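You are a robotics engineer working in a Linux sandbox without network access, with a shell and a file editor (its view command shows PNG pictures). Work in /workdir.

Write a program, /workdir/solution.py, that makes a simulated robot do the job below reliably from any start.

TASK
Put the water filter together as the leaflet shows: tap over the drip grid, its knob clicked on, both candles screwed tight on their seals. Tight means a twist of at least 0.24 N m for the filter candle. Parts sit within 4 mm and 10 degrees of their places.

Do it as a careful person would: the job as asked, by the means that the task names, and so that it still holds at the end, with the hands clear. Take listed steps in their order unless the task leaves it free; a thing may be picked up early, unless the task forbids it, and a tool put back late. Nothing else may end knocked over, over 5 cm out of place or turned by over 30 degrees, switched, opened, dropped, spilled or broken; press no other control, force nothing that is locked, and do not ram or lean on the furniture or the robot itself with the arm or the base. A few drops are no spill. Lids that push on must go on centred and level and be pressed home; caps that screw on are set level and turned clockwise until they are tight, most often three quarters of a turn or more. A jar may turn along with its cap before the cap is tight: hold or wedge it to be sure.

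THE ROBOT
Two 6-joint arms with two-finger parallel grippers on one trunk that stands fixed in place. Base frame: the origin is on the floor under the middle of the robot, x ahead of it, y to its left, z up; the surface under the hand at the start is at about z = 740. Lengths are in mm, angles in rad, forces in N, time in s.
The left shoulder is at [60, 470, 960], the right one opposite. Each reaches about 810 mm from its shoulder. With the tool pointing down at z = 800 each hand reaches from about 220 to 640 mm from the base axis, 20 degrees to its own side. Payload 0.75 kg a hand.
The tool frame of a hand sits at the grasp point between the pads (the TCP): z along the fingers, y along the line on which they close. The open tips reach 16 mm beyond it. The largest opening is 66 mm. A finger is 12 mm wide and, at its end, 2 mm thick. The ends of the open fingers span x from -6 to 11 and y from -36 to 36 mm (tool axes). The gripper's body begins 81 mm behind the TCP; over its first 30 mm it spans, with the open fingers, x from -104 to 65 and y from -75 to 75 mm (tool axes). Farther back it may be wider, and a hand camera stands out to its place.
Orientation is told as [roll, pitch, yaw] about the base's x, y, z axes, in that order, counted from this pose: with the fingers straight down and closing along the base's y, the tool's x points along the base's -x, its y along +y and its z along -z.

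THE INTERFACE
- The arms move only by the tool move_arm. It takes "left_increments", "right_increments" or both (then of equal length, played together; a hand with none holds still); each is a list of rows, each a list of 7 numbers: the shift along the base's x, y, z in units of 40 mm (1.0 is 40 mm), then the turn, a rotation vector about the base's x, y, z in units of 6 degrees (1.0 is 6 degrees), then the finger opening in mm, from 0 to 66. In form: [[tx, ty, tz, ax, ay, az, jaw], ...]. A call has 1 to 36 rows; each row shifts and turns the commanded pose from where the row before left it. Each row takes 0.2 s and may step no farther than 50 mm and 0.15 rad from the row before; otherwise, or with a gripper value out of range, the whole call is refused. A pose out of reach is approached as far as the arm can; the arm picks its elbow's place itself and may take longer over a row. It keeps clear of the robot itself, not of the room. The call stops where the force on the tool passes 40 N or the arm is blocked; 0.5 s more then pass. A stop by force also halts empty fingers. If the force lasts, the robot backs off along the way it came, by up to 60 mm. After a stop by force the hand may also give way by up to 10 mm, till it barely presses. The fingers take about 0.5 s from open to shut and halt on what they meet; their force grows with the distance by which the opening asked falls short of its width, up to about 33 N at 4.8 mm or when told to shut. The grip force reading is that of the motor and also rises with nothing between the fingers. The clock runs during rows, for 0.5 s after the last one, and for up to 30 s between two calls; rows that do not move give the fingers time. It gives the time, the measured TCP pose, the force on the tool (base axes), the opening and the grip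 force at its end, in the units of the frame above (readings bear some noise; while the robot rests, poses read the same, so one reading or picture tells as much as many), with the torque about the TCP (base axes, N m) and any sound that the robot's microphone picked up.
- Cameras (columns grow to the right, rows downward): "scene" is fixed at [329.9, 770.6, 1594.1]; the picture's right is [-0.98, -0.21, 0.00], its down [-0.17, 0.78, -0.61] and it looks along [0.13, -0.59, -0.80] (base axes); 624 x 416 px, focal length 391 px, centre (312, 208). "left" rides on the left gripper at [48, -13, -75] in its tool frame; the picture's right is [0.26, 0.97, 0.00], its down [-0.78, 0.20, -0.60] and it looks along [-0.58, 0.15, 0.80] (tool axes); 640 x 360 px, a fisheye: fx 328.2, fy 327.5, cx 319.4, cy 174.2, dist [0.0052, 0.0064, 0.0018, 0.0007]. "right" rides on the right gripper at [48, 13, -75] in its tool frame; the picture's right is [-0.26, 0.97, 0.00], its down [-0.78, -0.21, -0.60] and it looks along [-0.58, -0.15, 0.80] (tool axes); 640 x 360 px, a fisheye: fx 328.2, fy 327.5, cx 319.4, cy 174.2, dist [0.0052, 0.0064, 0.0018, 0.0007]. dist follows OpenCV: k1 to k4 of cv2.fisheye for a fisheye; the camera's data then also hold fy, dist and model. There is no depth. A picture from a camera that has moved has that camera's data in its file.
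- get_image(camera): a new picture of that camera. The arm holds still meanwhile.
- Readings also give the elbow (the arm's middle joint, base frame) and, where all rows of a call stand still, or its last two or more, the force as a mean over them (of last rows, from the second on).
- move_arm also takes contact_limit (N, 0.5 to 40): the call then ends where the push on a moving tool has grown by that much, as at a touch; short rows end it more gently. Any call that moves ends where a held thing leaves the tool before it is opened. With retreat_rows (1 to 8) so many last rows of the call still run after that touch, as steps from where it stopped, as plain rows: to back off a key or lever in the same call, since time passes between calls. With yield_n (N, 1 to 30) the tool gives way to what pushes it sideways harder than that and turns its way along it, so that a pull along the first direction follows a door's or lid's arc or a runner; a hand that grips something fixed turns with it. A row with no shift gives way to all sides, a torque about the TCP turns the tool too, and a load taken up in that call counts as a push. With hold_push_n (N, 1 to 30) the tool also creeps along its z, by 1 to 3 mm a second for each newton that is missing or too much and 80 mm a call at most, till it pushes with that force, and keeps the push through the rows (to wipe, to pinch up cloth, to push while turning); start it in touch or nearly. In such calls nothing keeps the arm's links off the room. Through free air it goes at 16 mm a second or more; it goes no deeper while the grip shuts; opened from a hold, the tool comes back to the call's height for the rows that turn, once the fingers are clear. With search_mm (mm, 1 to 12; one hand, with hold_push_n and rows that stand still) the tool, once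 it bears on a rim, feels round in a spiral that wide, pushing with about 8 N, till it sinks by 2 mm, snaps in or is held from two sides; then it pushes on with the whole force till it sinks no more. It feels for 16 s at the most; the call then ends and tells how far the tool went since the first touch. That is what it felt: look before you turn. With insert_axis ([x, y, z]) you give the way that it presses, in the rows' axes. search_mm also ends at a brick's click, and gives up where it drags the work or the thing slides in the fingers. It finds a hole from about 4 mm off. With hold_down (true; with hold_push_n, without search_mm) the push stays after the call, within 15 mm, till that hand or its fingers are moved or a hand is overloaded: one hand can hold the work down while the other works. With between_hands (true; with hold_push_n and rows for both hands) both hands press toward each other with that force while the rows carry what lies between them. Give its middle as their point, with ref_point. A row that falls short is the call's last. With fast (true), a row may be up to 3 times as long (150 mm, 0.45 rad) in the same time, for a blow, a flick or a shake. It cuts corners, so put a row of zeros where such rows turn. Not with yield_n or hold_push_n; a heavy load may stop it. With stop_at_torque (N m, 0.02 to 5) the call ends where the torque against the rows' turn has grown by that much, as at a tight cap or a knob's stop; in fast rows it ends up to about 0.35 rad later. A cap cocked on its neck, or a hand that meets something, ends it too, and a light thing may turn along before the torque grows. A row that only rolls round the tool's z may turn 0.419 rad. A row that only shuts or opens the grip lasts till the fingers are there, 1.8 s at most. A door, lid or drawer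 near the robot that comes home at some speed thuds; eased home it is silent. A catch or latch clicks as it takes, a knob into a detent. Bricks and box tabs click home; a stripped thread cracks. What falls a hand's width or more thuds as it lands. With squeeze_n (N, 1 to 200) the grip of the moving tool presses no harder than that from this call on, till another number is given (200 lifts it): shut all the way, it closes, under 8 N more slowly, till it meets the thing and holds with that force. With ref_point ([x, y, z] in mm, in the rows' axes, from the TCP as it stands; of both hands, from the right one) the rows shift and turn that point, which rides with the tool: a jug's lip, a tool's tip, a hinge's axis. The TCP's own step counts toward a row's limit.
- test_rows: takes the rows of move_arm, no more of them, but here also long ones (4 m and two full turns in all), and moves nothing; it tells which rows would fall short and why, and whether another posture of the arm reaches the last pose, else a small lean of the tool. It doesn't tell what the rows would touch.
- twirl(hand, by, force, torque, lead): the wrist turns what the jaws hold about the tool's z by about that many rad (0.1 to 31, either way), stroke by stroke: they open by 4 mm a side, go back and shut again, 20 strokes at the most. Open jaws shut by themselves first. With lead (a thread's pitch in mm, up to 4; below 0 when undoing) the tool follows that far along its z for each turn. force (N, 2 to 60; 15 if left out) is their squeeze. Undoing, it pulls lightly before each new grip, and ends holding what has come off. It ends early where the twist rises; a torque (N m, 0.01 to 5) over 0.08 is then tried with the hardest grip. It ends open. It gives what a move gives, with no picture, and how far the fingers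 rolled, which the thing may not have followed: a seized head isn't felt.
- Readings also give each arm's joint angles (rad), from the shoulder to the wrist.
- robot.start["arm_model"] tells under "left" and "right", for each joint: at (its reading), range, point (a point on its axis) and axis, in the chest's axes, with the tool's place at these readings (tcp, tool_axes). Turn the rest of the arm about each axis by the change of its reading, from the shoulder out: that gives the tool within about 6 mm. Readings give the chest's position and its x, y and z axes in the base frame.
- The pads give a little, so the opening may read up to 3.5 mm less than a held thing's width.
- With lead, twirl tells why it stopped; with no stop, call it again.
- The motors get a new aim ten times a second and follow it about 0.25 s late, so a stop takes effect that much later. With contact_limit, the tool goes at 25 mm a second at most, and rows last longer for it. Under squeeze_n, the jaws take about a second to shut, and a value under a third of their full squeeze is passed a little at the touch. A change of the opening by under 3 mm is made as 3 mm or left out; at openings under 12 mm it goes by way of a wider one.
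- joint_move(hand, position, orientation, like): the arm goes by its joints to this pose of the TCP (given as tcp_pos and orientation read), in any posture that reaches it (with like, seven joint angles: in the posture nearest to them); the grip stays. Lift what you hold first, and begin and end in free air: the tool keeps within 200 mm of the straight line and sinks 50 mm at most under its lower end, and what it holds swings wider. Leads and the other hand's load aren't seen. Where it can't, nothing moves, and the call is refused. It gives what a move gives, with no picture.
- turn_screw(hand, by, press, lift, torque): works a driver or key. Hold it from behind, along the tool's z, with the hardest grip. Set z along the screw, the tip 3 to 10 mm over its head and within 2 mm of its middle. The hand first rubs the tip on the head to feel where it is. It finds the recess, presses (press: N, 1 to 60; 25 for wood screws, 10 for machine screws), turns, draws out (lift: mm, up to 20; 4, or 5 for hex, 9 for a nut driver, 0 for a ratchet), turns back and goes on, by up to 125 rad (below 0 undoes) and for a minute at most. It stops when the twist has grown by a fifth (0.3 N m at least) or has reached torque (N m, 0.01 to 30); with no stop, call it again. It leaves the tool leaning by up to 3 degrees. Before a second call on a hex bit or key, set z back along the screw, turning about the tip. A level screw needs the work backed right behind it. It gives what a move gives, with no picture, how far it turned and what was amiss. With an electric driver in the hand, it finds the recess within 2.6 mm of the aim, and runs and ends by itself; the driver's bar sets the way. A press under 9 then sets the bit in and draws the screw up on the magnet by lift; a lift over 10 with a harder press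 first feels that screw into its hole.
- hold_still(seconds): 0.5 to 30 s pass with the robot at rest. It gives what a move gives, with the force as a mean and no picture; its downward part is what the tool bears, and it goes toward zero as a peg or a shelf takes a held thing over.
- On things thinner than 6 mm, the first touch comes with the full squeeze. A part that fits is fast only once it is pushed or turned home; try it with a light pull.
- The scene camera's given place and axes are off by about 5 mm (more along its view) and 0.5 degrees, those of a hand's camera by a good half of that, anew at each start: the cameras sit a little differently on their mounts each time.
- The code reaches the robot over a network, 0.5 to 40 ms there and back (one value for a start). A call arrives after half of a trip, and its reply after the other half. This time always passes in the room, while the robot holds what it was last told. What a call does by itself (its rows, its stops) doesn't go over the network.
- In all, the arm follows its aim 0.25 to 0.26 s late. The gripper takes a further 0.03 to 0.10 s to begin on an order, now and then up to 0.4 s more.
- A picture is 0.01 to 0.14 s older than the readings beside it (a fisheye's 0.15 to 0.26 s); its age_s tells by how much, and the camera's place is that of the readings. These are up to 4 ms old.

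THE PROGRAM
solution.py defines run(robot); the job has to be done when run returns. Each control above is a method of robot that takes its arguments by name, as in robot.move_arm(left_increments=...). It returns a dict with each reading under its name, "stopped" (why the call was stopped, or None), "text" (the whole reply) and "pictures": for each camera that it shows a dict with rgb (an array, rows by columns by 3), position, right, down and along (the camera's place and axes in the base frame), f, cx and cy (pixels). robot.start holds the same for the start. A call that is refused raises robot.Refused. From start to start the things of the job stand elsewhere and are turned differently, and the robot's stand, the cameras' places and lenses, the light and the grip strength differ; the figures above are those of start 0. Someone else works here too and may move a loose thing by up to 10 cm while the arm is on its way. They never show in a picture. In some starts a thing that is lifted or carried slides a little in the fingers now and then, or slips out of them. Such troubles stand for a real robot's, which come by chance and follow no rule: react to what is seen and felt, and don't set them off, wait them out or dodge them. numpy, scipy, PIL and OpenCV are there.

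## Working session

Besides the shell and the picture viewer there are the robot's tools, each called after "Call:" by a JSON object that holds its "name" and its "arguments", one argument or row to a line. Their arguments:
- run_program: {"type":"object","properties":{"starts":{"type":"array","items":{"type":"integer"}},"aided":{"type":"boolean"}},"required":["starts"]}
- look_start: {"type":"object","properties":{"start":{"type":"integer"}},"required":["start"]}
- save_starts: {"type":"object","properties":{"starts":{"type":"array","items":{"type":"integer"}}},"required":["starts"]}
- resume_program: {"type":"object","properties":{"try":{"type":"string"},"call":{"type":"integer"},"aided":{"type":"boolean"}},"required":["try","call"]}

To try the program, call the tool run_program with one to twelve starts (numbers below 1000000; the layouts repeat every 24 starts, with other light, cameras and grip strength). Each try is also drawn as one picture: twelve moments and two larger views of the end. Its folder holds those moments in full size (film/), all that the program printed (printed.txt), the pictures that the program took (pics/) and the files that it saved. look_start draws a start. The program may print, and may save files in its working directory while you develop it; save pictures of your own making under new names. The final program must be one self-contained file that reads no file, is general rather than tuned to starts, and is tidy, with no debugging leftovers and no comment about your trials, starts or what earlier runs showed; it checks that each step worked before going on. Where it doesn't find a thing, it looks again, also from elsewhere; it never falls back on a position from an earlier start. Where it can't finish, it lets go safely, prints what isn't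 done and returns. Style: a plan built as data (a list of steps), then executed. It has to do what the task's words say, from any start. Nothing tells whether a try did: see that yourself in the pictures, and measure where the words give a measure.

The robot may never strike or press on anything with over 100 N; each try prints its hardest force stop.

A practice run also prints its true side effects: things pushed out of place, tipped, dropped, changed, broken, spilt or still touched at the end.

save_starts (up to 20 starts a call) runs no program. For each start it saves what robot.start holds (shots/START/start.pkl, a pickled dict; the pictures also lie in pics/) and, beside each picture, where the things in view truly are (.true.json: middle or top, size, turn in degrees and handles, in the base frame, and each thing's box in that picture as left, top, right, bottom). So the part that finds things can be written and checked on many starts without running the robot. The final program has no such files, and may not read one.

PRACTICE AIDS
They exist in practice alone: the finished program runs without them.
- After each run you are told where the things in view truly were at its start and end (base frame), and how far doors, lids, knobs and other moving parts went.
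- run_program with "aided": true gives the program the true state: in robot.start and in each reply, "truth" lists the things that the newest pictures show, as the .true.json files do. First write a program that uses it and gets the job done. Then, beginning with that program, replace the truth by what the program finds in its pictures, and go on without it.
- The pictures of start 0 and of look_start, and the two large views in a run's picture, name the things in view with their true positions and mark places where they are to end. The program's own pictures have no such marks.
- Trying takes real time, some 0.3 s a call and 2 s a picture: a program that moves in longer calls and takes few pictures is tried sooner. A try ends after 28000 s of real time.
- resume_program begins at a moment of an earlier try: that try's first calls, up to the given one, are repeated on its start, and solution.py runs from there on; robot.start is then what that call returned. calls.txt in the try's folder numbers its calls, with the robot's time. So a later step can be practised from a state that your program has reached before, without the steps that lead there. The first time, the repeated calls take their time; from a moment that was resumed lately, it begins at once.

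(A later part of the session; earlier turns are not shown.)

```bash
cd /workdir && cat src/a_geom.py src/b_shapes.py src/c_vision.py
```

```text
"""Assembles the gravity water filter in the order of its leaflet, with two arms and three cameras."""
from collections import namedtuple

import cv2
import numpy as np
from scipy.linalg import block_diag
from scipy.spatial import cKDTree
from scipy.spatial.transform import Rotation

UP = np.array([0.0, 0.0, 1.0])
TABLE = 740.0


# ---------------------------------------------------------------- poses

def turn(w):
    return Rotation.from_rotvec(w).as_matrix()


def turn_of(R):
    return Rotation.from_matrix(R).as_rotvec()


def about_y(a):
    c, s = np.cos(a), np.sin(a)
    return np.array([[c, 0, s], [0, 1, 0], [-s, 0, c]])


def about_z(a):
    c, s = np.cos(a), np.sin(a)
    return np.array([[c, -s, 0], [s, c, 0], [0, 0, 1]])


def wrap(a):
    return (a + np.pi) % (2 * np.pi) - np.pi


def unit(v):
    return v / (np.linalg.norm(v, axis=-1, keepdims=True) + 1e-12)


def bearing(v):
    return float(np.arctan2(v[1], v[0]))


def level(a):
    return np.array([np.cos(a), np.sin(a), 0.0])


class Pose:
    """A rigid frame: origin p (mm) and axes R (columns)."""

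    def __init__(self, p=(0, 0, 0), R=None):
        self.p = np.array(p, float)
        self.R = np.eye(3) if R is None else np.array(R, float)

    def __matmul__(self, other):
        return Pose(self.p + self.R @ other.p, self.R @ other.R)

    def inv(self):
        return Pose(-self.R.T @ self.p, self.R.T)

    def out(self, points):
        return np.asarray(points, float) @ self.R.T + self.p

    def into(self, points):
        return (np.asarray(points, float) - self.p) @ self.R

    def moved(self, shift, w=(0, 0, 0)):
        return Pose(self.p + shift, turn(w) @ self.R)

    def up(self, height):
        return Pose(self.p + height * UP, self.R)

    def to(self, other):
        """Shift and rotation vector that lead from this pose to the other."""
        return np.r_[other.p - self.p, turn_of(other.R @ self.R.T)]

    @property
    def yaw(self):
        return bearing(self.R[:, 0])

    @property
    def tilt(self):
        return float(np.arccos(np.clip(self.R[2, 2], -1, 1)))


# ---------------------------------------------------------------- the parts' shapes

BLUE, WHITE, GREY, BLACK = (45, 80, 140), (195, 190, 180), (140, 143, 148), (36, 36, 36)
RED, ORANGE, WOOD, ICE, GLASS = (160, 38, 32), (175, 62, 35), (175, 145, 98), (135, 155, 168), (195, 195, 188)

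# A solid of revolution. Its profile lists (radius, height, shows as a crease) from the top outward and down.
Solid = namedtuple("Solid", "colour profile at clear", defaults=((0.0, 0.0), False))

TAP, STUD = 128.3, 42.0
STUD_PROFILE = [(0, 41.4, 0), (4.6, 41.4, 0), (7.3, 36, 0), (7.3, 11, 1), (0, 11, 0)]

# A part's frame has its origin in the middle of its foot, and x towards its tray, tap or stud.
SHAPES = {
    "stand": [
        Solid(BLUE, [(0, 59, 0), (91, 59, 1), (91, 70, 1), (94, 70, 1), (94, 1, 1), (0, 1, 0)]),
        Solid(BLUE, [(0, 4.2, 0), (31.3, 4.2, 1), (31.3, 14.2, 1), (34.6, 14.2, 1), (34.6, 1, 1), (0, 1, 0)], (TAP, 0))],
    "grid": [Solid(GREY, [(0, 17, 0), (29.8, 17, 1), (29.8, 1, 1), (0, 1, 0)])],
    "tap tank": [
        Solid(ICE, [(85, 113, 1), (85, 117, 1), (88.4, 117, 1), (88.4, 113, 1), (85, 113, 0)]),
        Solid(WHITE, [(0, 57.5, 0), (3.6, 57.5, 0), (5, 55, 0), (5, 47.2, 0), (12, 47.2, 1), (12, 23.5, 1),
                      (6, 23.5, 0), (6, 6, 1), (0, 6, 0)], (TAP, 0)),
        Solid(WHITE, [(0, 33.2, 0), (3, 33.2, 0), (4.4, 30.6, 0), (4.4, 18, 0), (0, 18, 0)]),
        Solid(ICE, [(0, 4, 0), (85, 4, 0), (85, 113, 0), (88, 113, 0), (88, 0, 0), (0, 0, 0)], clear=True)],
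    "knob": [Solid(RED, [(0, 16, 0), (12.6, 16, 1), (12.6, 1, 1), (0, 1, 0)])],
    "cage": [Solid(WHITE, [(0, 66.8, 0), (6.9, 66.8, 1), (6.9, 32.6, 0), (29, 32.6, 1), (29, 1, 1), (0, 1, 0)])],
    "dish": [Solid(BLUE, [(24.3, 0.5, 1), (24.3, 15.8, 1), (28, 15.8, 1), (28, 12.3, 0), (82.6, 12.3, 1), (82.6, 31.2, 1),
                          (89.6, 31.2, 1), (89.6, 7.6, 1), (82.2, 7.6, 0), (82.2, 0.5, 0), (24.3, 0.5, 0)])],
    "cartridge": [Solid(BLACK, [(0, 49, 0), (26.8, 49, 1), (26.8, 43.8, 1), (22.7, 43.8, 0), (22.7, 1, 0), (0, 1, 0)])],
    "candle tank": [
        Solid(GLASS, [(85, 91.3, 1), (85, 95, 1), (88.6, 95, 1), (88.6, 91.3, 1), (85, 91.3, 0)]),
        Solid(BLUE, STUD_PROFILE, (STUD, 0)),
        Solid(BLUE, STUD_PROFILE, (-STUD, 0)),
        Solid(GLASS, [(0, 11, 0), (85, 11, 0), (85, 91, 0), (88, 91, 0), (88, 0, 0), (0, 0, 0)], clear=True)],
    "seal": [Solid(ORANGE, [(8.7, 0.5, 1), (8.7, 9, 1), (16.9, 9, 1), (16.9, 0.5, 1), (8.7, 0.5, 0)])],
    "candle": [
        Solid(WHITE, [(0, 71.1, 0), (14, 71.1, 0), (18, 68.9, 0), (21.2, 65.4, 0), (24.6, 60.2, 0), (24.6, 9.7, 0),
                      (0, 9.7, 0)]),
        Solid(BLUE, [(24.6, 9.7, 1), (27, 9.7, 0), (27, 1, 1), (0, 1, 0)])],
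    "lid": [Solid(BLUE, [(0, 44.8, 0), (14, 44.8, 1), (14, 19.3, 1), (88, 13.2, 0), (89.9, 11.6, 0), (89.9, 9.8, 1),
                         (83.9, 9.8, 0), (83.9, 1, 0), (0, 1, 0)])],
}
RADIUS = {kind: max(c[0] for s in shape for c in s.profile) for kind, shape in SHAPES.items()}
EXTENT = {kind: max(abs(s.at[0]) + c[0] for s in shape for c in s.profile) for kind, shape in SHAPES.items()}
HEIGHT = {kind: max(c[1] for s in shape for c in s.profile) for kind, shape in SHAPES.items()}


def kind_of(part):
    return part.rstrip(" 12")


def hull_points(kind):
    """Points that stake out a part's surface."""
    points = []
    for solid in SHAPES[kind]:
        rz = np.array(solid.profile, float)[:, :2]
        for a, b in zip(rz, rz[1:]):
            for r, z in np.linspace(a, b, int(np.linalg.norm(b - a) / 30) + 1, endpoint=False):
                t = np.linspace(0, 2 * np.pi, int(r / 3) + 1, endpoint=False)
                points.append(np.column_stack([solid.at[0] + r * np.cos(t), solid.at[1] + r * np.sin(t), z + 0 * t]))
    points = np.vstack(points)
    return points[np.unique(np.round(points / 9), axis=0, return_index=True)[1]]


def distance_to(kind, points):
    """Signed distance from points in a part's frame to its surface."""
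    best = np.full(len(points), np.inf)
    for solid in SHAPES[kind]:
        a = np.array(solid.profile, float)[:, :2]
        run = np.roll(a, -1, 0) - a
        d = np.column_stack([np.hypot(*(points[:, :2] - solid.at).T) + 1e-6, points[:, 2]])[:, None] - a
        t = np.clip((d * run).sum(2) / ((run * run).sum(1) + 1e-9), 0, 1)
        crossed = ((d[..., 1] < 0) != (d[..., 1] < run[:, 1])) & (d[..., 0] < d[..., 1] * run[:, 0] / (run[:, 1] + 1e-9))
        gap = np.linalg.norm(d - t[..., None] * run, axis=2).min(1)
        best = np.minimum(best, np.where(crossed.sum(1) % 2, -gap, gap))
    return best


# ---------------------------------------------------------------- pictures

class View:
    """A picture with its lens and the pose of its camera (x right, y down, z along the view)."""

    def __init__(self, picture):
        self.rgb = cv2.GaussianBlur(np.asarray(picture["rgb"], np.float32), (0, 0), 0.6)
        self.f = np.array([picture["f"], picture.get("fy", picture["f"])], float)
        self.centre = np.array([picture["cx"], picture["cy"]], float) - 0.5
        self.dist = np.array(picture["dist"], float) if picture.get("model") == "fisheye" else None
        axes = np.column_stack([picture["right"], picture["down"], picture["along"]])
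        self.pose = Pose(picture["position"], Rotation.from_matrix(axes).as_matrix())
        self.free, self.camera = np.ones(self.rgb.shape[:2], np.uint8), None

    def lens(self, q):
        """Pixels of points that are given in the camera's frame."""
        if self.dist is None:
            return q[..., :2] / np.maximum(q[..., 2:], 1.0) * self.f + self.centre
        r = np.hypot(q[..., 0], q[..., 1]) + 1e-9
        t = np.arctan2(r, q[..., 2])
        k, u = self.dist, t * t
        bent = t * (1 + u * (k[0] + u * (k[1] + u * (k[2] + u * k[3]))))
        return q[..., :2] * (bent / r)[..., None] * self.f + self.centre

    def pixels(self, points):
        return self.lens(self.pose.into(points))

    def sample(self, image, uv, outside=None):
        """Values of an image at the pixels uv (rows by columns by 2)."""
        uv = np.clip(uv, -50, 5000).astype(np.float32)
        if outside is None:
            return cv2.remap(image, uv, None, cv2.INTER_LINEAR, borderMode=cv2.BORDER_REPLICATE)
        return cv2.remap(image, uv, None, cv2.INTER_NEAREST, borderMode=cv2.BORDER_CONSTANT, borderValue=outside)

    def open_at(self, uv):
        """Whether these pixels lie in the picture and clear of the robot."""
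        return self.sample(self.free, uv[None], 0)[0] > 0 if len(uv) else np.zeros(0, bool)


def outline(shape, eye, pitch):
    """Creases and contours of a shape as seen from eye, about one sample for each pitch (rad) of the view.

    A row holds point, tangent, a direction across the edge, solid, profile corner, and the face seen on either side.
    """
    rows = []
    for k, solid in enumerate(shape):
        if solid.clear:
            continue
        rz = np.array(solid.profile, float)[:, :2]
        run = np.diff(rz, axis=0)
        normal = unit(np.column_stack([-run[:, 1], run[:, 0]]))
        base = np.array([*solid.at, 0.0])
        e = eye - base
        far, side = np.hypot(e[0], e[1]), bearing(e)
        closed = np.allclose(rz[0], rz[-1])
        for i, (r, z) in enumerate(rz[:-1]):
            step = pitch * np.hypot(far, e[2] - z)
            if r > 0:
                a = np.linspace(0, 2 * np.pi, int(np.clip(2 * np.pi * r / step, 8, 160)), endpoint=False) + 0.1
                c, s = np.cos(a), np.sin(a)
                before, after = normal[i - 1] if i or closed else normal[i], normal[i]
                facing = np.array([n[0] * (far * np.cos(a - side) - r) + n[1] * (e[2] - z) > 0 for n in (before, after)])
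                convex = before[0] * after[1] - before[1] * after[0] < 0
                keep = (facing[0] != facing[1]) & convex | facing.all(0) & bool(solid.profile[i][2])
                contour = facing[0] != facing[1]
                along = np.where(facing[1][:, None], -unit(run[i]), unit(run[i - 1]))
                inner = np.where(facing[1], after[1], before[1])
                rows.append(np.column_stack([
                    base[0] + r * c, base[1] + r * s, z + 0 * c, -s, c, 0 * c,
                    along[:, 0] * c, along[:, 0] * s, along[:, 1],
                    k + 0 * c, i + 0 * c, inner, np.where(contour, np.nan, before[1])])[keep])
            n, length = normal[i], np.linalg.norm(run[i])
            cos = (r - n[1] / n[0] * (e[2] - z)) / max(far, 1e-6) if n[0] > 0.3 else 2
            if abs(cos) < 1 and length > 2.5:
                m = int(np.clip(length / step, 1, 16))
                t = np.tile((np.arange(m) + 0.5) / m, 2)
                a = side + np.repeat([-1, 1], m) * np.arccos(cos)
                c, s, d = np.cos(a), np.sin(a), run[i] / length
                rr = r + t * run[i, 0]
                rows.append(np.column_stack([
                    base[0] + rr * c, base[1] + rr * s, z + t * run[i, 1], d[0] * c, d[0] * s, d[1] + 0 * c,
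                    n[0] * c, n[0] * s, n[1] + 0 * c, k + 0 * c, i + t, n[1] + 0 * c, np.nan * c]))
    return np.vstack(rows)


def cast(shape, eye, rays, beyond):
    """Where rays from eye first meet the shape after the given distances: distance, and colour there."""
    best, colour = np.full(len(rays), np.inf), np.zeros((len(rays), 3))
    for solid in shape:
        rz = np.array(solid.profile, float)[:, :2]
        e = eye - np.array([*solid.at, 0.0])
        middle = np.array([0, 0, rz[:, 1].mean()]) - e
        ball = np.hypot(rz[:, 0], rz[:, 1] - rz[:, 1].mean()).max()
        near = np.flatnonzero(middle @ middle - (rays @ middle) ** 2 < ball * ball)
        if solid.clear or not len(near):
            continue
        d = rays[near]
        dd, ed, ee = (d[:, :2] ** 2).sum(1)[:, None], (d[:, :2] @ e[:2])[:, None], e[:2] @ e[:2]
        r0, z0, (dr, dz) = rz[:-1, 0], rz[:-1, 1], np.diff(rz, axis=0).T
        flat = np.abs(dz) < 1e-6
        slope = np.where(flat, 0, dr / np.where(flat, 1, dz))
        u, v = r0 + slope * (e[2] - z0), slope * d[:, 2:]
        a, b, c = dd - v * v + 1e-12, ed - u * v, ee - u * u
        root = np.sqrt(np.maximum(b * b - a * c, 0))
        for sign in (-1, 1):
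            t = np.where(flat, (z0 - e[2]) / (d[:, 2:] + 1e-12), (-b + sign * root) / a)
            r = np.sqrt(np.maximum(ee + t * (2 * ed + t * dd), 0))
            s = np.where(flat, (r - r0) / (dr + 1e-12), (e[2] + t * d[:, 2:] - z0) / (dz + 1e-12))
            t = np.where((flat | (root > 0)) & (s >= 0) & (s <= 1) & (t > beyond[near, None]), t, np.inf).min(1)
            nearer = near[t < best[near]]
            best[near] = np.minimum(best[near], t)
            colour[nearer] = solid.colour
    return best, colour


Edges = namedtuple("Edges", "points uv normal inside outside source")


def edges_of(view, bodies, index, pitch=0.013):
    """The visible edge samples of bodies[index], with the colours to expect on either side of them."""
    shape, pose = bodies[index]
    eye = view.pose.p
    o = outline(shape, pose.into(eye), pitch)
    o = o[view.open_at(view.pixels(pose.out(o[:, :3])))]
    points = pose.out(o[:, :3])
    depth = np.linalg.norm(points - eye, axis=1)
    rays = (points - eye) / depth[:, None]
    uv = view.pixels(points)
    tangent = unit(view.pixels(pose.out(o[:, :3] + 0.1 * o[:, 3:6])) - uv)
    normal = np.column_stack([-tangent[:, 1], tangent[:, 0]])
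    normal *= np.where(((view.pixels(pose.out(o[:, :3] + 0.1 * o[:, 6:9])) - uv) * normal).sum(1) < 0, -1, 1)[:, None]
    seen, back, behind = np.ones(len(o), bool), np.full(len(o), np.inf), np.tile(np.array(WOOD, float), (len(o), 1))
    for other, place in bodies if len(o) else ():
        start, ways = place.into(eye), rays @ place.R
        if (np.linalg.norm(np.cross(ways, start - 50 * UP), axis=1) > 175).all():
            continue
        seen &= cast(other, start, ways, 0 * depth)[0] > depth - 1.5
        t, colour = cast(other, start, ways, depth + 1.5)
        behind[t < back], back = colour[t < back], np.minimum(back, t)
    own = np.array([solid.colour for solid in shape], float)[o[:, 9].astype(int)]
    crease = np.isfinite(o[:, 12])
    inside = own * (0.7 + 0.3 * o[:, 11:12])
    outside = np.where(crease[:, None], own * (0.7 + 0.3 * np.nan_to_num(o[:, 12:13])), behind)
    return Edges(*(a[seen] for a in (o[:, :3], uv, normal, inside, outside, o[:, 9:11])))


def responses(view, e, span):
    """How well each place within span pixels across an edge sample looks like that edge, and the gradient there."""
    t = np.arange(-span - 2, span + 3)
    line = e.uv[:, None] + t[None, :, None] * e.normal[:, None]
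    aside = e.normal[:, None, ::-1] * [-1.5, 1.5]
    p = sum(view.sample(view.rgb, line + k * aside) for k in (-1, 0, 1)) / 3
    gradient = np.linalg.norm(p[:, 3:-1] - p[:, 1:-3], axis=2)
    strength = (gradient / (p[:, 2:-2].mean(2) + 25)) ** 2
    log = np.log(p + 10)
    seen, want = log[:, 4:] - log[:, :-4], (np.log(e.outside + 10) - np.log(e.inside + 10))[:, None]
    light, want_light = seen.mean(2), want.mean(2)
    hue, want_hue = seen - light[..., None], want - want_light[..., None]
    size = (want_hue ** 2).sum(2)
    agree = np.where(size > 0.02, np.clip((hue * want_hue).sum(2) / (0.25 * size + 1e-9), 0.02, 1),
                     np.exp(-(hue ** 2).sum(2) / 0.1))
    agree *= np.where((np.abs(want_light) > np.where(size > 0.02, 0.6, 0.15)) & (light * want_light < 0), 0.25, 1)
    free = view.sample(view.free, line[:, 2:-2], 0)
    return strength / (strength + 0.08 ** 2) * agree * free, gradient


def peaks(view, e, span, count=3):
    """The best candidates for each edge sample: offsets along its normal (pixels) and their strengths."""
    score, g = responses(view, e, span)
    a, b, c = g[:, :-2], g[:, 1:-1], g[:, 2:]
    score = np.where((b > a) & (b >= c), score[:, 1:-1], 0)
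    offset = np.arange(1 - span, span) + np.clip(0.5 * (a - c) / (a - 2 * b + c - 1e-6), -0.5, 0.5)
    best = np.argsort(-score, axis=1)[:, :count]
    return np.take_along_axis(offset, best, 1), np.take_along_axis(score, best, 1)


def likeliest(offsets, strengths, shift, sigma):
    """For edge samples now shifted so far: the residual towards their candidates, and its weight (0 to 1)."""
    r = offsets - shift[..., None]
    w = strengths * np.exp(-0.5 * (r / sigma) ** 2)
    total = w.sum(-1)
    return (w * r).sum(-1) / (total + 1e-9), total / (total + 0.15)


def twist_jacobian(view, q, normal):
    """How far points q (camera frame) move along their image normals for a shift and a turn in that frame."""
    uv = view.lens(q)
    g = np.column_stack([((view.lens(q + 0.01 * d) - uv) * normal).sum(1) / 0.01 for d in np.eye(3)])
    return np.hstack([g, np.cross(q, g)])


# ---------------------------------------------------------------- the hands in a picture

# Edges of one finger (ends, where to sample, which side is dark), and convex pieces of it; y counts from its pad.
FINGER_EDGES = [((8.41, -0.06, 16), (-1.31, -0.06, 16), np.linspace(0.25, 0.75, 4), 1),
                ((-1.31, -0.06, 16), (-20.93, 5.38, -38), np.linspace(0.06, 0.9, 24), 1),
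                ((8.41, 2.29, 16), (19.27, 25.46, -38), np.linspace(0.06, 0.85, 24), -1)]
FINGER_HULLS = [
    [(8.4, 0, 16), (-1.3, 0, 16), (8.4, 2.3, 16), (-21, 5.4, -38), (19.3, 5.4, -38), (19.3, 25.5, -38)],
    [(-21, 5.4, -38), (19, 5.4, -38), (19, 25.5, -38), (-35, 9, -76), (18, 9, -76), (18, 33, -76)],
    [(15.5 + 10.5 * np.cos(a), y, -50 + 10.5 * np.sin(a)) for a in np.arange(12) * np.pi / 6 for y in (6, 31)]]
PALM_HULLS = [[(x, y, z) for x in (-45, 65) for y in (-75, 75) for z in (-81, -135)],
              [(x, y, z) for x in (-115, -40) for y in (-35, 35) for z in (-75, -150)]]


def nominal_mount(side):
    along, right = np.array([-0.577, 0.153 * side, 0.802]), np.array([0.2565 * side, 0.9666, 0])
    axes = np.column_stack([right, np.cross(along, right), along])
    return Pose([48, -13 * side, -75], Rotation.from_matrix(axes).as_matrix())


def on_fingers(points, opening):
    """Points of one finger, on both fingers in the tool's frame."""
    return [(np.array(points, float) + [0, opening / 2, 0]) * [1, side, 1] for side in (-1, 1)]


def finger_hulls(opening):
    return [hull for piece in FINGER_HULLS for hull in on_fingers(piece, opening)]


def limb_hull(a, b, radius):
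    u = unit(np.cross(b - a, [0.3, 0.9, 0.1]))
    v = np.cross(unit(b - a), u)
    return np.array([end + radius * (np.cos(t) * u + np.sin(t) * v) for end in (a, b) for t in np.arange(8) * np.pi / 4])


def blank_out(view, hulls, margin):
    """Marks the picture as not free wherever these convex bodies cover it."""
    mask = np.ones_like(view.free)
    for hull in hulls:
        corners = view.pose.into(hull)
        if corners[:, 2].max() < 2:
            continue
        corners[:, 2] = np.maximum(corners[:, 2], 1.0)
        ring = corners[cv2.convexHull((corners[:, :2] / corners[:, 2:]).astype(np.float32), returnPoints=False)[:, 0]]
        dense = np.vstack([np.linspace(a, b, 8) for a, b in zip(unit(ring), unit(np.roll(ring, -1, 0)))]) * 1000
        cv2.fillPoly(mask, [np.round(np.clip(view.lens(dense), -9000, 9000)).astype(np.int32)], 0)
    view.free &= cv2.erode(mask, cv2.getStructuringElement(cv2.MORPH_ELLIPSE, (2 * margin + 1,) * 2))


def fit_mount(view, mount, opening):
    """The pose of a hand's camera in its tool frame, from the outlines of the dark fingers."""
    points, tangents = [], []
    for a, b, where, dark in FINGER_EDGES:
        for side, (p, q) in zip((-1, 1), on_fingers([a, b], opening)):
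            points.append(p + where[:, None] * (q - p))
            tangents.append(np.tile(unit(q - p) * side * dark, (len(where), 1)))
    points, tangents, nominal = np.vstack(points), np.vstack(tangents), mount
    prior = np.diag(1 / np.array([2.5, 2.5, 2.5, 0.0035, 0.0035, 0.0035]) ** 2)
    for span in (22, 16, 8, 4, 3):
        uv = view.lens(mount.into(points))
        along = unit(view.lens(mount.into(points + 0.1 * tangents)) - uv)
        normal = np.column_stack([-along[:, 1], along[:, 0]])
        line = uv[:, None] + np.arange(-span - 2, span + 3)[None, :, None] * normal[:, None]
        light = sum(view.sample(view.rgb, line + k * along[:, None]) for k in (-2, 0, 2)).mean(2) / 3
        rise = light[:, 2:] - light[:, :-2]
        i = rise[:, 1:-1].argmax(1) + 1
        a, b, c = (rise[np.arange(len(i)), i + k] for k in (-1, 0, 1))
        found = uv + normal * (i - span - 1 + np.clip(0.5 * (a - c) / (a - 2 * b + c - 1e-9), -1, 1))[:, None]
        clear = (b > 12) & view.open_at(uv + 8 * normal) & view.open_at(uv - 8 * normal)
        for k in range(6):
            q, scale = mount.into(points), max(0.3, span / 4 / (k + 1))
            r, J = ((view.lens(q) - found) * normal).sum(1), -twist_jacobian(view, q, normal)
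            w, off = clear / (scale ** 2 + r * r), nominal.inv() @ mount
            d = -np.linalg.solve(J.T @ (J * w[:, None]) + prior, J.T @ (w * r) + prior @ np.r_[off.p, turn_of(off.R)])
            mount = mount @ Pose(d[:3], turn(d[3:]))
    return mount, float((clear & (np.abs(r) < 0.8)).mean())
```

```bash
cd /workdir && cat src/d_arm.py src/e_world.py
```

```text
# ---------------------------------------------------------------- the arms

SIDES = {"left": 1.0, "right": -1.0}
UPPER, FORE, TOOL, BEND = 305.94, 300.0, 199.7, 0.1974
LOWEST = np.array([-2.9, -1.7, 0.42, -2.2, 0.3, -2.95])
HIGHEST = np.array([2.9, 1.19, 2.9, 2.2, 2.16, 2.95])
DOWN = np.diag([-1.0, 1.0, -1.0])
STIFFNESS = np.array([90.0, 140.0, 260.0, 40.0, 40.0, 13.0]) * 1000
FRICTION = np.array([3.0, 18.0, 9.0, 3.0, 3.5, 3.5]) / 1000
NOT_WORTH_MOVING = np.array([0.6, 1.2, 0.9, 1.8, 1.8, 2.5]) / 1000

Chain = namedtuple("Chain", "tool jacobian shoulder elbow wrist")


def shoulder_of(hand):
    return np.array([60.0, 470.0 * SIDES[hand], 960.0])


def chain(hand, q):
    s, shoulder = -SIDES[hand], shoulder_of(hand)
    waist = about_z(s * q[0])
    elbow = shoulder + UPPER * waist @ about_y(q[1] + BEND)[:, 2]
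    fore = waist @ about_y(q[1] + q[2]) @ about_z(s * q[3])
    wrist = elbow + FORE * fore[:, 2]
    R = fore @ about_y(q[4]) @ about_z(s * q[5])
    p = wrist + TOOL * R[:, 2]
    axes = np.array([s * UP, waist[:, 1], waist[:, 1], s * fore[:, 2], fore[:, 1], s * R[:, 2]])
    levers = p - np.array([shoulder, shoulder, elbow, wrist, wrist, wrist])
    return Chain(Pose(p, R), np.vstack([np.cross(axes, levers).T, axes.T]), shoulder, elbow, wrist)


def joints_for(hand, tool):
    """Joint angles for a tool pose; where it is too far, those of the stretched arm."""
    s, w = -SIDES[hand], tool.p - TOOL * tool.R[:, 2] - shoulder_of(hand)
    bend = np.arccos(np.clip((w @ w - UPPER ** 2 - FORE ** 2) / (2 * UPPER * FORE), -1, 1))
    rise = np.arctan2(np.hypot(w[0], w[1]), w[2]) - np.arctan2(FORE * np.sin(bend), UPPER + FORE * np.cos(bend))
    M = (about_z(bearing(w)) @ about_y(rise + bend)).T @ tool.R
    return np.array([s * bearing(w), rise - BEND, bend + BEND, s * np.arctan2(M[1, 2], M[0, 2]),
                     np.arccos(np.clip(M[2, 2], -1, 1)), s * np.arctan2(M[2, 1], -M[2, 0])])


def within_range(q):
    return bool(((q > LOWEST) & (q < HIGHEST)).all())


def tool_axes(heading, lean=0.0):
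    """Fingers down, then tipped by lean towards the heading; they close across that heading."""
    return about_z(heading) @ about_y(-lean) @ DOWN


def gravity_levers(q):
    return np.array([0, np.sin(q[1] + BEND), np.sin(q[1] + q[2]), 0, np.sin(q[1] + q[2] + q[4]), 0])


def sag(q):
    """How far each joint rests beyond its command under the arm's own weight."""
    g = gravity_levers(q)
    return np.array([0, 0.017 * g[1] + 0.013 * g[2], 0.007 * g[2], 0, 0.003 * g[4], 0])


class Arm:
    """One arm in the terms of its own readings. It leads each joint's command by its sag and friction."""

    def __init__(self, robot, hand):
        self.robot, self.hand = robot, hand
        self.q, self.sense, self.travelled = None, np.zeros(6), 0.0
        self.lead = np.array([-FRICTION, FRICTION])
        self.jaw, self.load = 66.0, np.zeros(6)
        self.read(robot.start)
        self.guess_aim()

    def read(self, reply):
        get = lambda key: np.array(reply[f"{self.hand}_{key}"], float)
        self.width, self.force, self.torque = float(get("width")), get("wrist_force"), get("wrist_torque")
        self.reading = Pose(get("tcp_pos"), Rotation.from_euler("xyz", get("orientation")).as_matrix() @ DOWN)
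        self.stand_at(self.reading, np.delete(get("joint angles"), 2))

    def stand_at(self, reading, q):
        c = chain(self.hand, q)
        scale = np.array([10, 10, 10, 1000, 1000, 1000])
        A = np.vstack([c.jacobian * scale[:, None], 700 * np.eye(6)])
        q = q + np.linalg.lstsq(A, np.r_[c.tool.to(reading) * scale, np.zeros(6)], rcond=None)[0]
        if self.q is not None:
            self.sense = np.clip(self.sense + (q - self.q) / 0.002, -1, 1)
            self.travelled += np.abs(q - self.q).max()
        self.q = q

    def guess_aim(self):
        self.aim = chain(self.hand, self.q - sag(self.q)).tool

    def reset(self, q):
        """Goes to these joint angles by a move that sets the command outright."""
        aim = chain(self.hand, q).tool
        angles = Rotation.from_matrix(aim.R @ DOWN).as_euler("xyz")
        self.read(self.robot.joint_move(hand=self.hand, position=aim.p.tolist(), orientation=angles.tolist(),
                                        like=np.insert(q, 2, 0).tolist()))
        self.aim, self.lead = aim, np.array([-FRICTION, FRICTION])

    def send(self, aims, **options):
        rows = []
        for aim in aims:
            d = self.aim.to(aim)
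            n = int(max(np.linalg.norm(d[:3]) / 49, np.linalg.norm(d[3:]) / 0.148)) + 1
            rows += [np.r_[d[:3] / n / 40, np.degrees(d[3:]) / n / 6, self.jaw].tolist()] * n
            self.aim = aim
        for i in range(0, len(rows), 36):
            reply = self.robot.move_arm(**{f"{self.hand}_increments": rows[i:i + 36]}, **options)
            self.read(reply)
            if reply["stopped"] or any("out of reach" in key for key in reply):
                self.guess_aim()
                break
        return reply

    def follow(self, path, wrench=None, learn=0.0, **options):
        """Runs through these joint angles, a row for each; with a wrench the tool then keeps pushing with it."""
        at, sense, aims = self.q.copy(), np.zeros(6), []
        give = lambda q, w: chain(self.hand, q).jacobian.T @ w / STIFFNESS
        lead = lambda s: self.lead.mean(0) + s * (self.lead[1] - self.lead[0]) / 2
        aim = lambda q, s, w=0: chain(self.hand, q - sag(q) + lead(s) + give(q, self.load + w)).tool
        for q in path:
            moving = np.abs(q - at) > NOT_WORTH_MOVING
            sense, at = np.where(moving, np.sign(q - at), sense), np.where(moving, q, at)
            aims += [aim(at, sense)] if aims else [aim(self.q, 0.7 * sense), aim(at, sense)]
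        if wrench is None:
            aims += [aims[-1], aim(at, 0)]
        else:
            aims += [aim(at, sense, share * np.array(wrench)) for share in (0.25, 0.5, 0.75, 1, 1)]
        reply = self.send(aims, **options)
        if not reply["stopped"]:
            miss = np.clip(at - self.q, -0.012, 0.012) * learn * np.abs(sense)
            self.lead += miss * np.where(sense == np.array([[-1], [1]]), 1.0, 0.6)
        return reply

    def grip(self, opening, **options):
        self.jaw = float(opening)
        return self.send([self.aim] * 4, **options)


# ---------------------------------------------------------------- what is believed about arms, cameras and parts

def carried(lever):
    """Maps the shift and turn of a frame to those of a point that rides on it at this lever."""
    M = np.eye(6)
    M[:3, 3:] = np.cross(np.eye(3), lever).T
    return M


def twice(R):
    return np.kron(np.eye(2), R)


def spread(sideways, upward, tilt, spin):
    return np.diag(np.array([sideways, sideways, upward, tilt, tilt, spin], float) ** 2)


class Belief:
    """Named poses and vectors with the joint covariance of their errors: an extended Kalman filter."""

    def __init__(self):
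        self.value, self.index, self.cov = {}, {}, np.zeros((0, 0))

    def rows(self, name):
        return np.eye(len(self.cov))[self.index[name]]

    def set(self, name, value, noise, source=None):
        """Gives an entry a new value, whose error is the noise plus source times the errors so far."""
        if name not in self.index:
            self.index[name] = slice(len(self.cov), len(self.cov) + len(noise))
            self.cov = np.pad(self.cov, (0, len(noise)))
        F = np.eye(len(self.cov))
        F[self.index[name]] = 0 if source is None else np.pad(source, ((0, 0), (0, len(F) - source.shape[1])))
        self.cov = F @ self.cov @ F.T
        self.cov[self.index[name], self.index[name]] += noise
        self.value[name] = value

    def shifted(self, dx):
        steps = {name: dx[i] for name, i in self.index.items()}
        return {name: v.moved(steps[name][:3], steps[name][3:]) if isinstance(v, Pose) else v + steps[name]
                for name, v in self.value.items()}

    def gain(self, G, information):
        return np.linalg.solve(np.eye(len(G)) + G @ self.cov @ G.T @ information, G @ self.cov).T

    def update(self, G, information, pull):
        """Takes in a measurement of G times the errors, given as information matrix and information vector."""
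        K = self.gain(G, information)
        self.value = self.shifted(K @ pull)
        self.cov = self.cov - K @ information @ G @ self.cov
        self.cov = (self.cov + self.cov.T) / 2

    def observe(self, G, residual, sigma):
        information = np.diag(np.broadcast_to(1 / np.square(sigma), len(G)))
        self.update(G, information, information @ residual)


Term = namedtuple("Term", "edges A G offsets strengths contrast")
Sighting = namedtuple("Sighting", "samples match")
UNSEEN = Sighting(0, 0.0)
PLAY = 0.0013
MODEL_ERROR = spread(0.2, 0.4, 0.003, 0.004)


def edge_equations(term, shift, sigma):
    """Information and pull of a part's edges on its pose before the camera, once it is shifted so far."""
    r, w = likeliest(term.offsets, term.strengths, term.A @ shift, sigma)
    weighted = term.A.T * w / (3 * sigma ** 2)
    soften = np.linalg.inv(np.eye(6) + weighted @ term.A @ MODEL_ERROR)
    match = (w * term.contrast).sum() / (term.contrast.sum() + 1e-9)
    return soften @ weighted @ term.A, soften @ weighted @ (r + term.A @ shift), match


def best_shift(term, cov):
    """The pose error that fits a part's edges best, sought from many starts within what its covariance allows."""
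    values, vectors = np.linalg.eigh(cov)
    root = vectors * np.sqrt(np.maximum(values, 0))
    B = term.A @ root
    blur = np.sqrt((B * B).sum(1).mean())
    u = np.random.default_rng(0).normal(size=(48 if blur > 1.5 else 6, 6)) * 1.3
    u[0] = 0
    for sigma in np.repeat(np.geomspace(max(0.8, 0.4 * blur), 0.8, 4), 3):
        r, w = likeliest(term.offsets, term.strengths, u @ B.T, sigma)
        weighted = B.T * w[:, None] / sigma ** 2
        u = u + np.linalg.solve(weighted @ B + np.eye(6), weighted @ r[..., None] - u[..., None])[..., 0]
    return root @ u[((w * (0.2 + term.contrast)).sum(1) - 0.5 * (u * u).sum(1)).argmax()]


class World(Belief):
    """The true places of the tools, the cameras and the parts, as far as readings and pictures tell them."""

    def __init__(self, robot, arms):
        super().__init__()
        self.robot, self.arms = robot, arms
        self.holder, self.stated_mount = {}, {}
        self.set("scene", View(robot.start["pictures"]["scene"]).pose, spread(5, 7, 0.009, 0.009))
        for hand, arm in arms.items():
            offsets, flex = [0.015, 0.01, 0.01, 0.045, 0.035, 0.045], [0.004] * 6
            backlash = -np.array([0.4, 1.2, 1.5, 0.8, 1.3, 0.6]) / 1000
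            self.set((hand, "joints"), np.r_[np.zeros(12), backlash], np.diag(np.r_[offsets, flex, [0.0007] * 6] ** 2))
            self.set((hand, "play"), np.zeros(6), PLAY ** 2 * np.eye(6))
            self.set((hand, "shift"), np.zeros(3), np.diag([64.0, 64.0, 16.0]))
            self.set((hand, "mount"), nominal_mount(SIDES[hand]), spread(2.5, 2.5, 0.0035, 0.0035))
            self.observe(self.frame(hand)[1][:3], np.zeros(3), 4.0)
            self.stated_mount[hand] = arm.reading.inv() @ View(robot.start["pictures"][hand]).pose

    # ---- frames

    def joint_error(self, hand, q, sense):
        features = np.hstack([np.eye(6), np.diag(gravity_levers(q)), np.diag(sense)])
        return features @ self.value[hand, "joints"] + self.value[hand, "play"], features

    def links(self, hand, q):
        """The true chain of an arm at the readings q."""
        c = chain(hand, q + self.joint_error(hand, q, self.arms[hand].sense)[0])
        return c._replace(tool=c.tool.moved(self.value[hand, "shift"]))

    def readings_for(self, hand, tool):
        """The joint readings at which the tool truly has this pose."""
        q, arm = joints_for(hand, tool.moved(-self.value[hand, "shift"])), self.arms[hand]
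        way = q - self.joint_error(hand, q, arm.sense)[0] - arm.q
        return q - self.joint_error(hand, q, np.where(np.abs(way) > 0.004, np.sign(way), arm.sense))[0]

    def frame(self, name):
        """The pose of a tool, camera or part in the room, and how it depends on the errors."""
        if name in SIDES:
            arm = self.arms[name]
            c, features = self.links(name, arm.q), self.joint_error(name, arm.q, arm.sense)[1]
            G = c.jacobian @ (features @ self.rows((name, "joints")) + self.rows((name, "play")))
            G[:3] += self.rows((name, "shift"))
            return c.tool, G
        hand = name[0] if isinstance(name, tuple) else self.holder.get(name)
        if hand is None:
            return self.value[name], self.rows(name)
        tool, G = self.frame(hand)
        return tool @ self.value[name], carried(tool.R @ self.value[name].p) @ G + twice(tool.R) @ self.rows(name)

    def pose(self, name):
        if name in SIDES:
            return self.links(name, self.arms[name].q).tool
        return self.pose(self.holder[name]) @ self.value[name] if self.holder.get(name) else self.value[name]

    @property
    def parts(self):
        return list(self.holder)

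    def held_by(self, hand):
        return next((part for part, holder in self.holder.items() if holder == hand), None)

    # ---- changes

    def put(self, part, pose, noise, on=None):
        """The part now stands at this pose; on names the part or tool from whose frame that was reckoned."""
        source = None
        if on is not None:
            base, G = self.frame(on)
            source = carried(pose.p - base.p) @ G
        self.holder[part] = None
        self.set(part, pose, noise, source)

    def put_on_table(self, part, xy, yaw, doubt):
        self.put(part, Pose([xy[0], xy[1], TABLE], about_z(yaw)), spread(doubt, 0.2, 0.001, doubt / 70))

    def hold(self, part, hand, pose_in_tool):
        self.holder[part] = hand
        self.set(part, pose_in_tool, np.zeros((6, 6)))

    def loosen(self, name, noise):
        """Adds doubt to a pose; a held part turns about the point between the pads."""
        M = carried(self.value[name].p) if self.holder.get(name) else np.eye(6)
        self.cov[self.index[name], self.index[name]] += M @ noise @ M.T

    def loosen_together(self, parts, noise):
        S = sum(self.rows(part).T @ carried(self.value[part].p - self.value[parts[0]].p) for part in parts)
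        self.cov += S @ noise @ S.T

    def age_play(self):
        for hand, arm in self.arms.items():
            kept, arm.travelled = np.exp(-arm.travelled / 0.25), 0.0
            self.set((hand, "play"), kept * self.value[hand, "play"], (1 - kept ** 2) * PLAY ** 2 * np.eye(6),
                     kept * self.rows((hand, "play")))

    # ---- pictures

    def take(self, camera):
        """A new picture, with its camera's true pose and with the robot blanked out."""
        view = View(self.robot.get_image(camera=camera)["pictures"][camera])
        view.camera = (camera, "mount") if camera in SIDES else camera
        if camera in SIDES:
            self.arms[camera].stand_at(view.pose @ self.stated_mount[camera].inv(), self.arms[camera].q)
        self.age_play()
        return view

    def hide_robot(self, view):
        view.pose, view.free = self.frame(view.camera)[0], np.ones_like(view.free)
        for hand, arm in self.arms.items():
            c, hulls = self.links(hand, arm.q), finger_hulls(arm.width)
            own = view.camera == (hand, "mount")
            hulls = [c.tool.out(hull) for hull in (hulls if own else hulls + PALM_HULLS)]
            limbs = [(c.shoulder, c.elbow, 70), (c.elbow, c.wrist, 45), (c.wrist, c.tool.out([0, 0, -110]), 45)]
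            blank_out(view, hulls + ([] if own else [limb_hull(*limb) for limb in limbs]), 4)

    def term(self, view, part, span=None):
        """A part's edges in the picture, as equations in its pose before the camera."""
        view.pose, camera_errors = self.frame(view.camera)
        pose, G = self.frame(part)
        bodies = [(SHAPES[kind_of(p)], self.pose(p)) for p in self.parts]
        e = edges_of(view, bodies, self.parts.index(part))
        if len(e.uv) < 6:
            return None
        points = pose.out(e.points)
        g = twist_jacobian(view, view.pose.into(points), e.normal)[:, :3] @ view.pose.R.T
        A, G = np.hstack([g, np.cross(points - pose.p, g)]), G - carried(pose.p - view.pose.p) @ camera_errors
        if span is None:
            span = int(np.clip(3 * np.sqrt(((A @ G @ self.cov @ G.T) * A).sum(1).max()) + 3, 4, 45))
        contrast = np.minimum(np.linalg.norm(np.log((e.outside + 10) / (e.inside + 10)), axis=1) / 0.6, 1) ** 2
        return Term(e, A, G, *peaks(view, e, span, 3 + span // 12), contrast)

    def swing_camera(self, view):
        """Finds the turn of a hand's camera at which all parts together fit best, while it is still far off."""
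        terms = [(t.edges, self.pose(p)) for p in self.parts if (t := self.term(view, p, 4))]
        if not terms:
            return
        score = cv2.dilate(np.vstack([responses(view, e, 45)[0] for e, _ in terms]), np.ones((1, 3)))
        J = np.vstack([twist_jacobian(view, view.pose.into(p.out(e.points)), e.normal)[:, 3:] for e, p in terms])
        score, J = score[::1 + len(J) // 500], J[::1 + len(J) // 500]
        fine, coarse = np.arange(-0.1, 0.101, 0.005), np.arange(-0.075, 0.076, 0.015)
        turns = np.stack(np.meshgrid(fine, fine, coarse), -1).reshape(-1, 3)
        totals = [score[np.arange(len(J)), np.clip(np.round(w @ J.T).astype(int) + 45, 0, 90)].sum(1)
                  for w in np.array_split(turns, 8)]
        best, G = -view.pose.R @ turns[np.concatenate(totals).argmax()], self.frame(view.camera)[1]
        self.observe(G, np.r_[0, 0, 0, best], np.array([6, 6, 6, 0.012, 0.012, 0.012]))

    def fit(self, view, parts=None):
        """Corrects the belief by a picture, and tells how well each part was seen where it is now believed to be."""
        self.hide_robot(view)
        prior_value, prior_cov = dict(self.value), self.cov
        G = self.frame(view.camera)[1][3:]
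        if view.camera != "scene" and np.trace(G @ self.cov @ G.T) > 0.02 ** 2:
            self.swing_camera(view)
        worth = {p: t.contrast.sum() for p in parts or self.parts if (t := self.term(view, p, 4))}
        seen, trusted = {}, []
        for part in sorted(worth, key=worth.get, reverse=True):
            term = self.term(view, part)
            if term:
                information, pull, match = edge_equations(term, best_shift(term, term.G @ self.cov @ term.G.T), 0.8)
                seen[part] = Sighting(term.contrast.sum(), match)
                if match > 0.3:
                    self.update(term.G, information, pull)
                    trusted.append(part)
        for sigma in (1.2, 0.7):
            terms = {p: t for p in trusted if (t := self.term(view, p, 4))}
            dx = np.zeros(len(self.cov))
            for name, v in prior_value.items():
                dx[self.index[name]] = v.to(self.value[name]) if isinstance(v, Pose) else self.value[name] - v
            self.value, self.cov = dict(prior_value), prior_cov
            if not terms:
                break
            G, shifts = np.vstack([t.G for t in terms.values()]), np.zeros((len(terms), 6))
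            for _ in range(4):
                equations = [edge_equations(t, shift, sigma) for t, shift in zip(terms.values(), shifts)]
                information = block_diag(*[e[0] for e in equations])
                pull = np.concatenate([e[1] for e in equations]) + information @ G @ dx
                shifts = (G @ (self.gain(G, information) @ pull - dx)).reshape(-1, 6)
            self.update(G, information, pull)
            seen.update({p: Sighting(t.contrast.sum(), e[2]) for (p, t), e in zip(terms.items(), equations)})
        view.pose = self.frame(view.camera)[0]
        return seen

    def look(self, camera, parts=None):
        return self.fit(self.take(camera), parts)

    def calibrate_camera(self, hand):
        view = self.take(hand)
        mount, fit = fit_mount(view, nominal_mount(SIDES[hand]), self.arms[hand].width)
        if fit > 0.7:
            self.observe(self.rows((hand, "mount")), self.value[hand, "mount"].to(mount),
                         np.array([0.3, 0.3, 0.5, 0.0025, 0.0025, 0.0025]))
        return view, fit > 0.7
```

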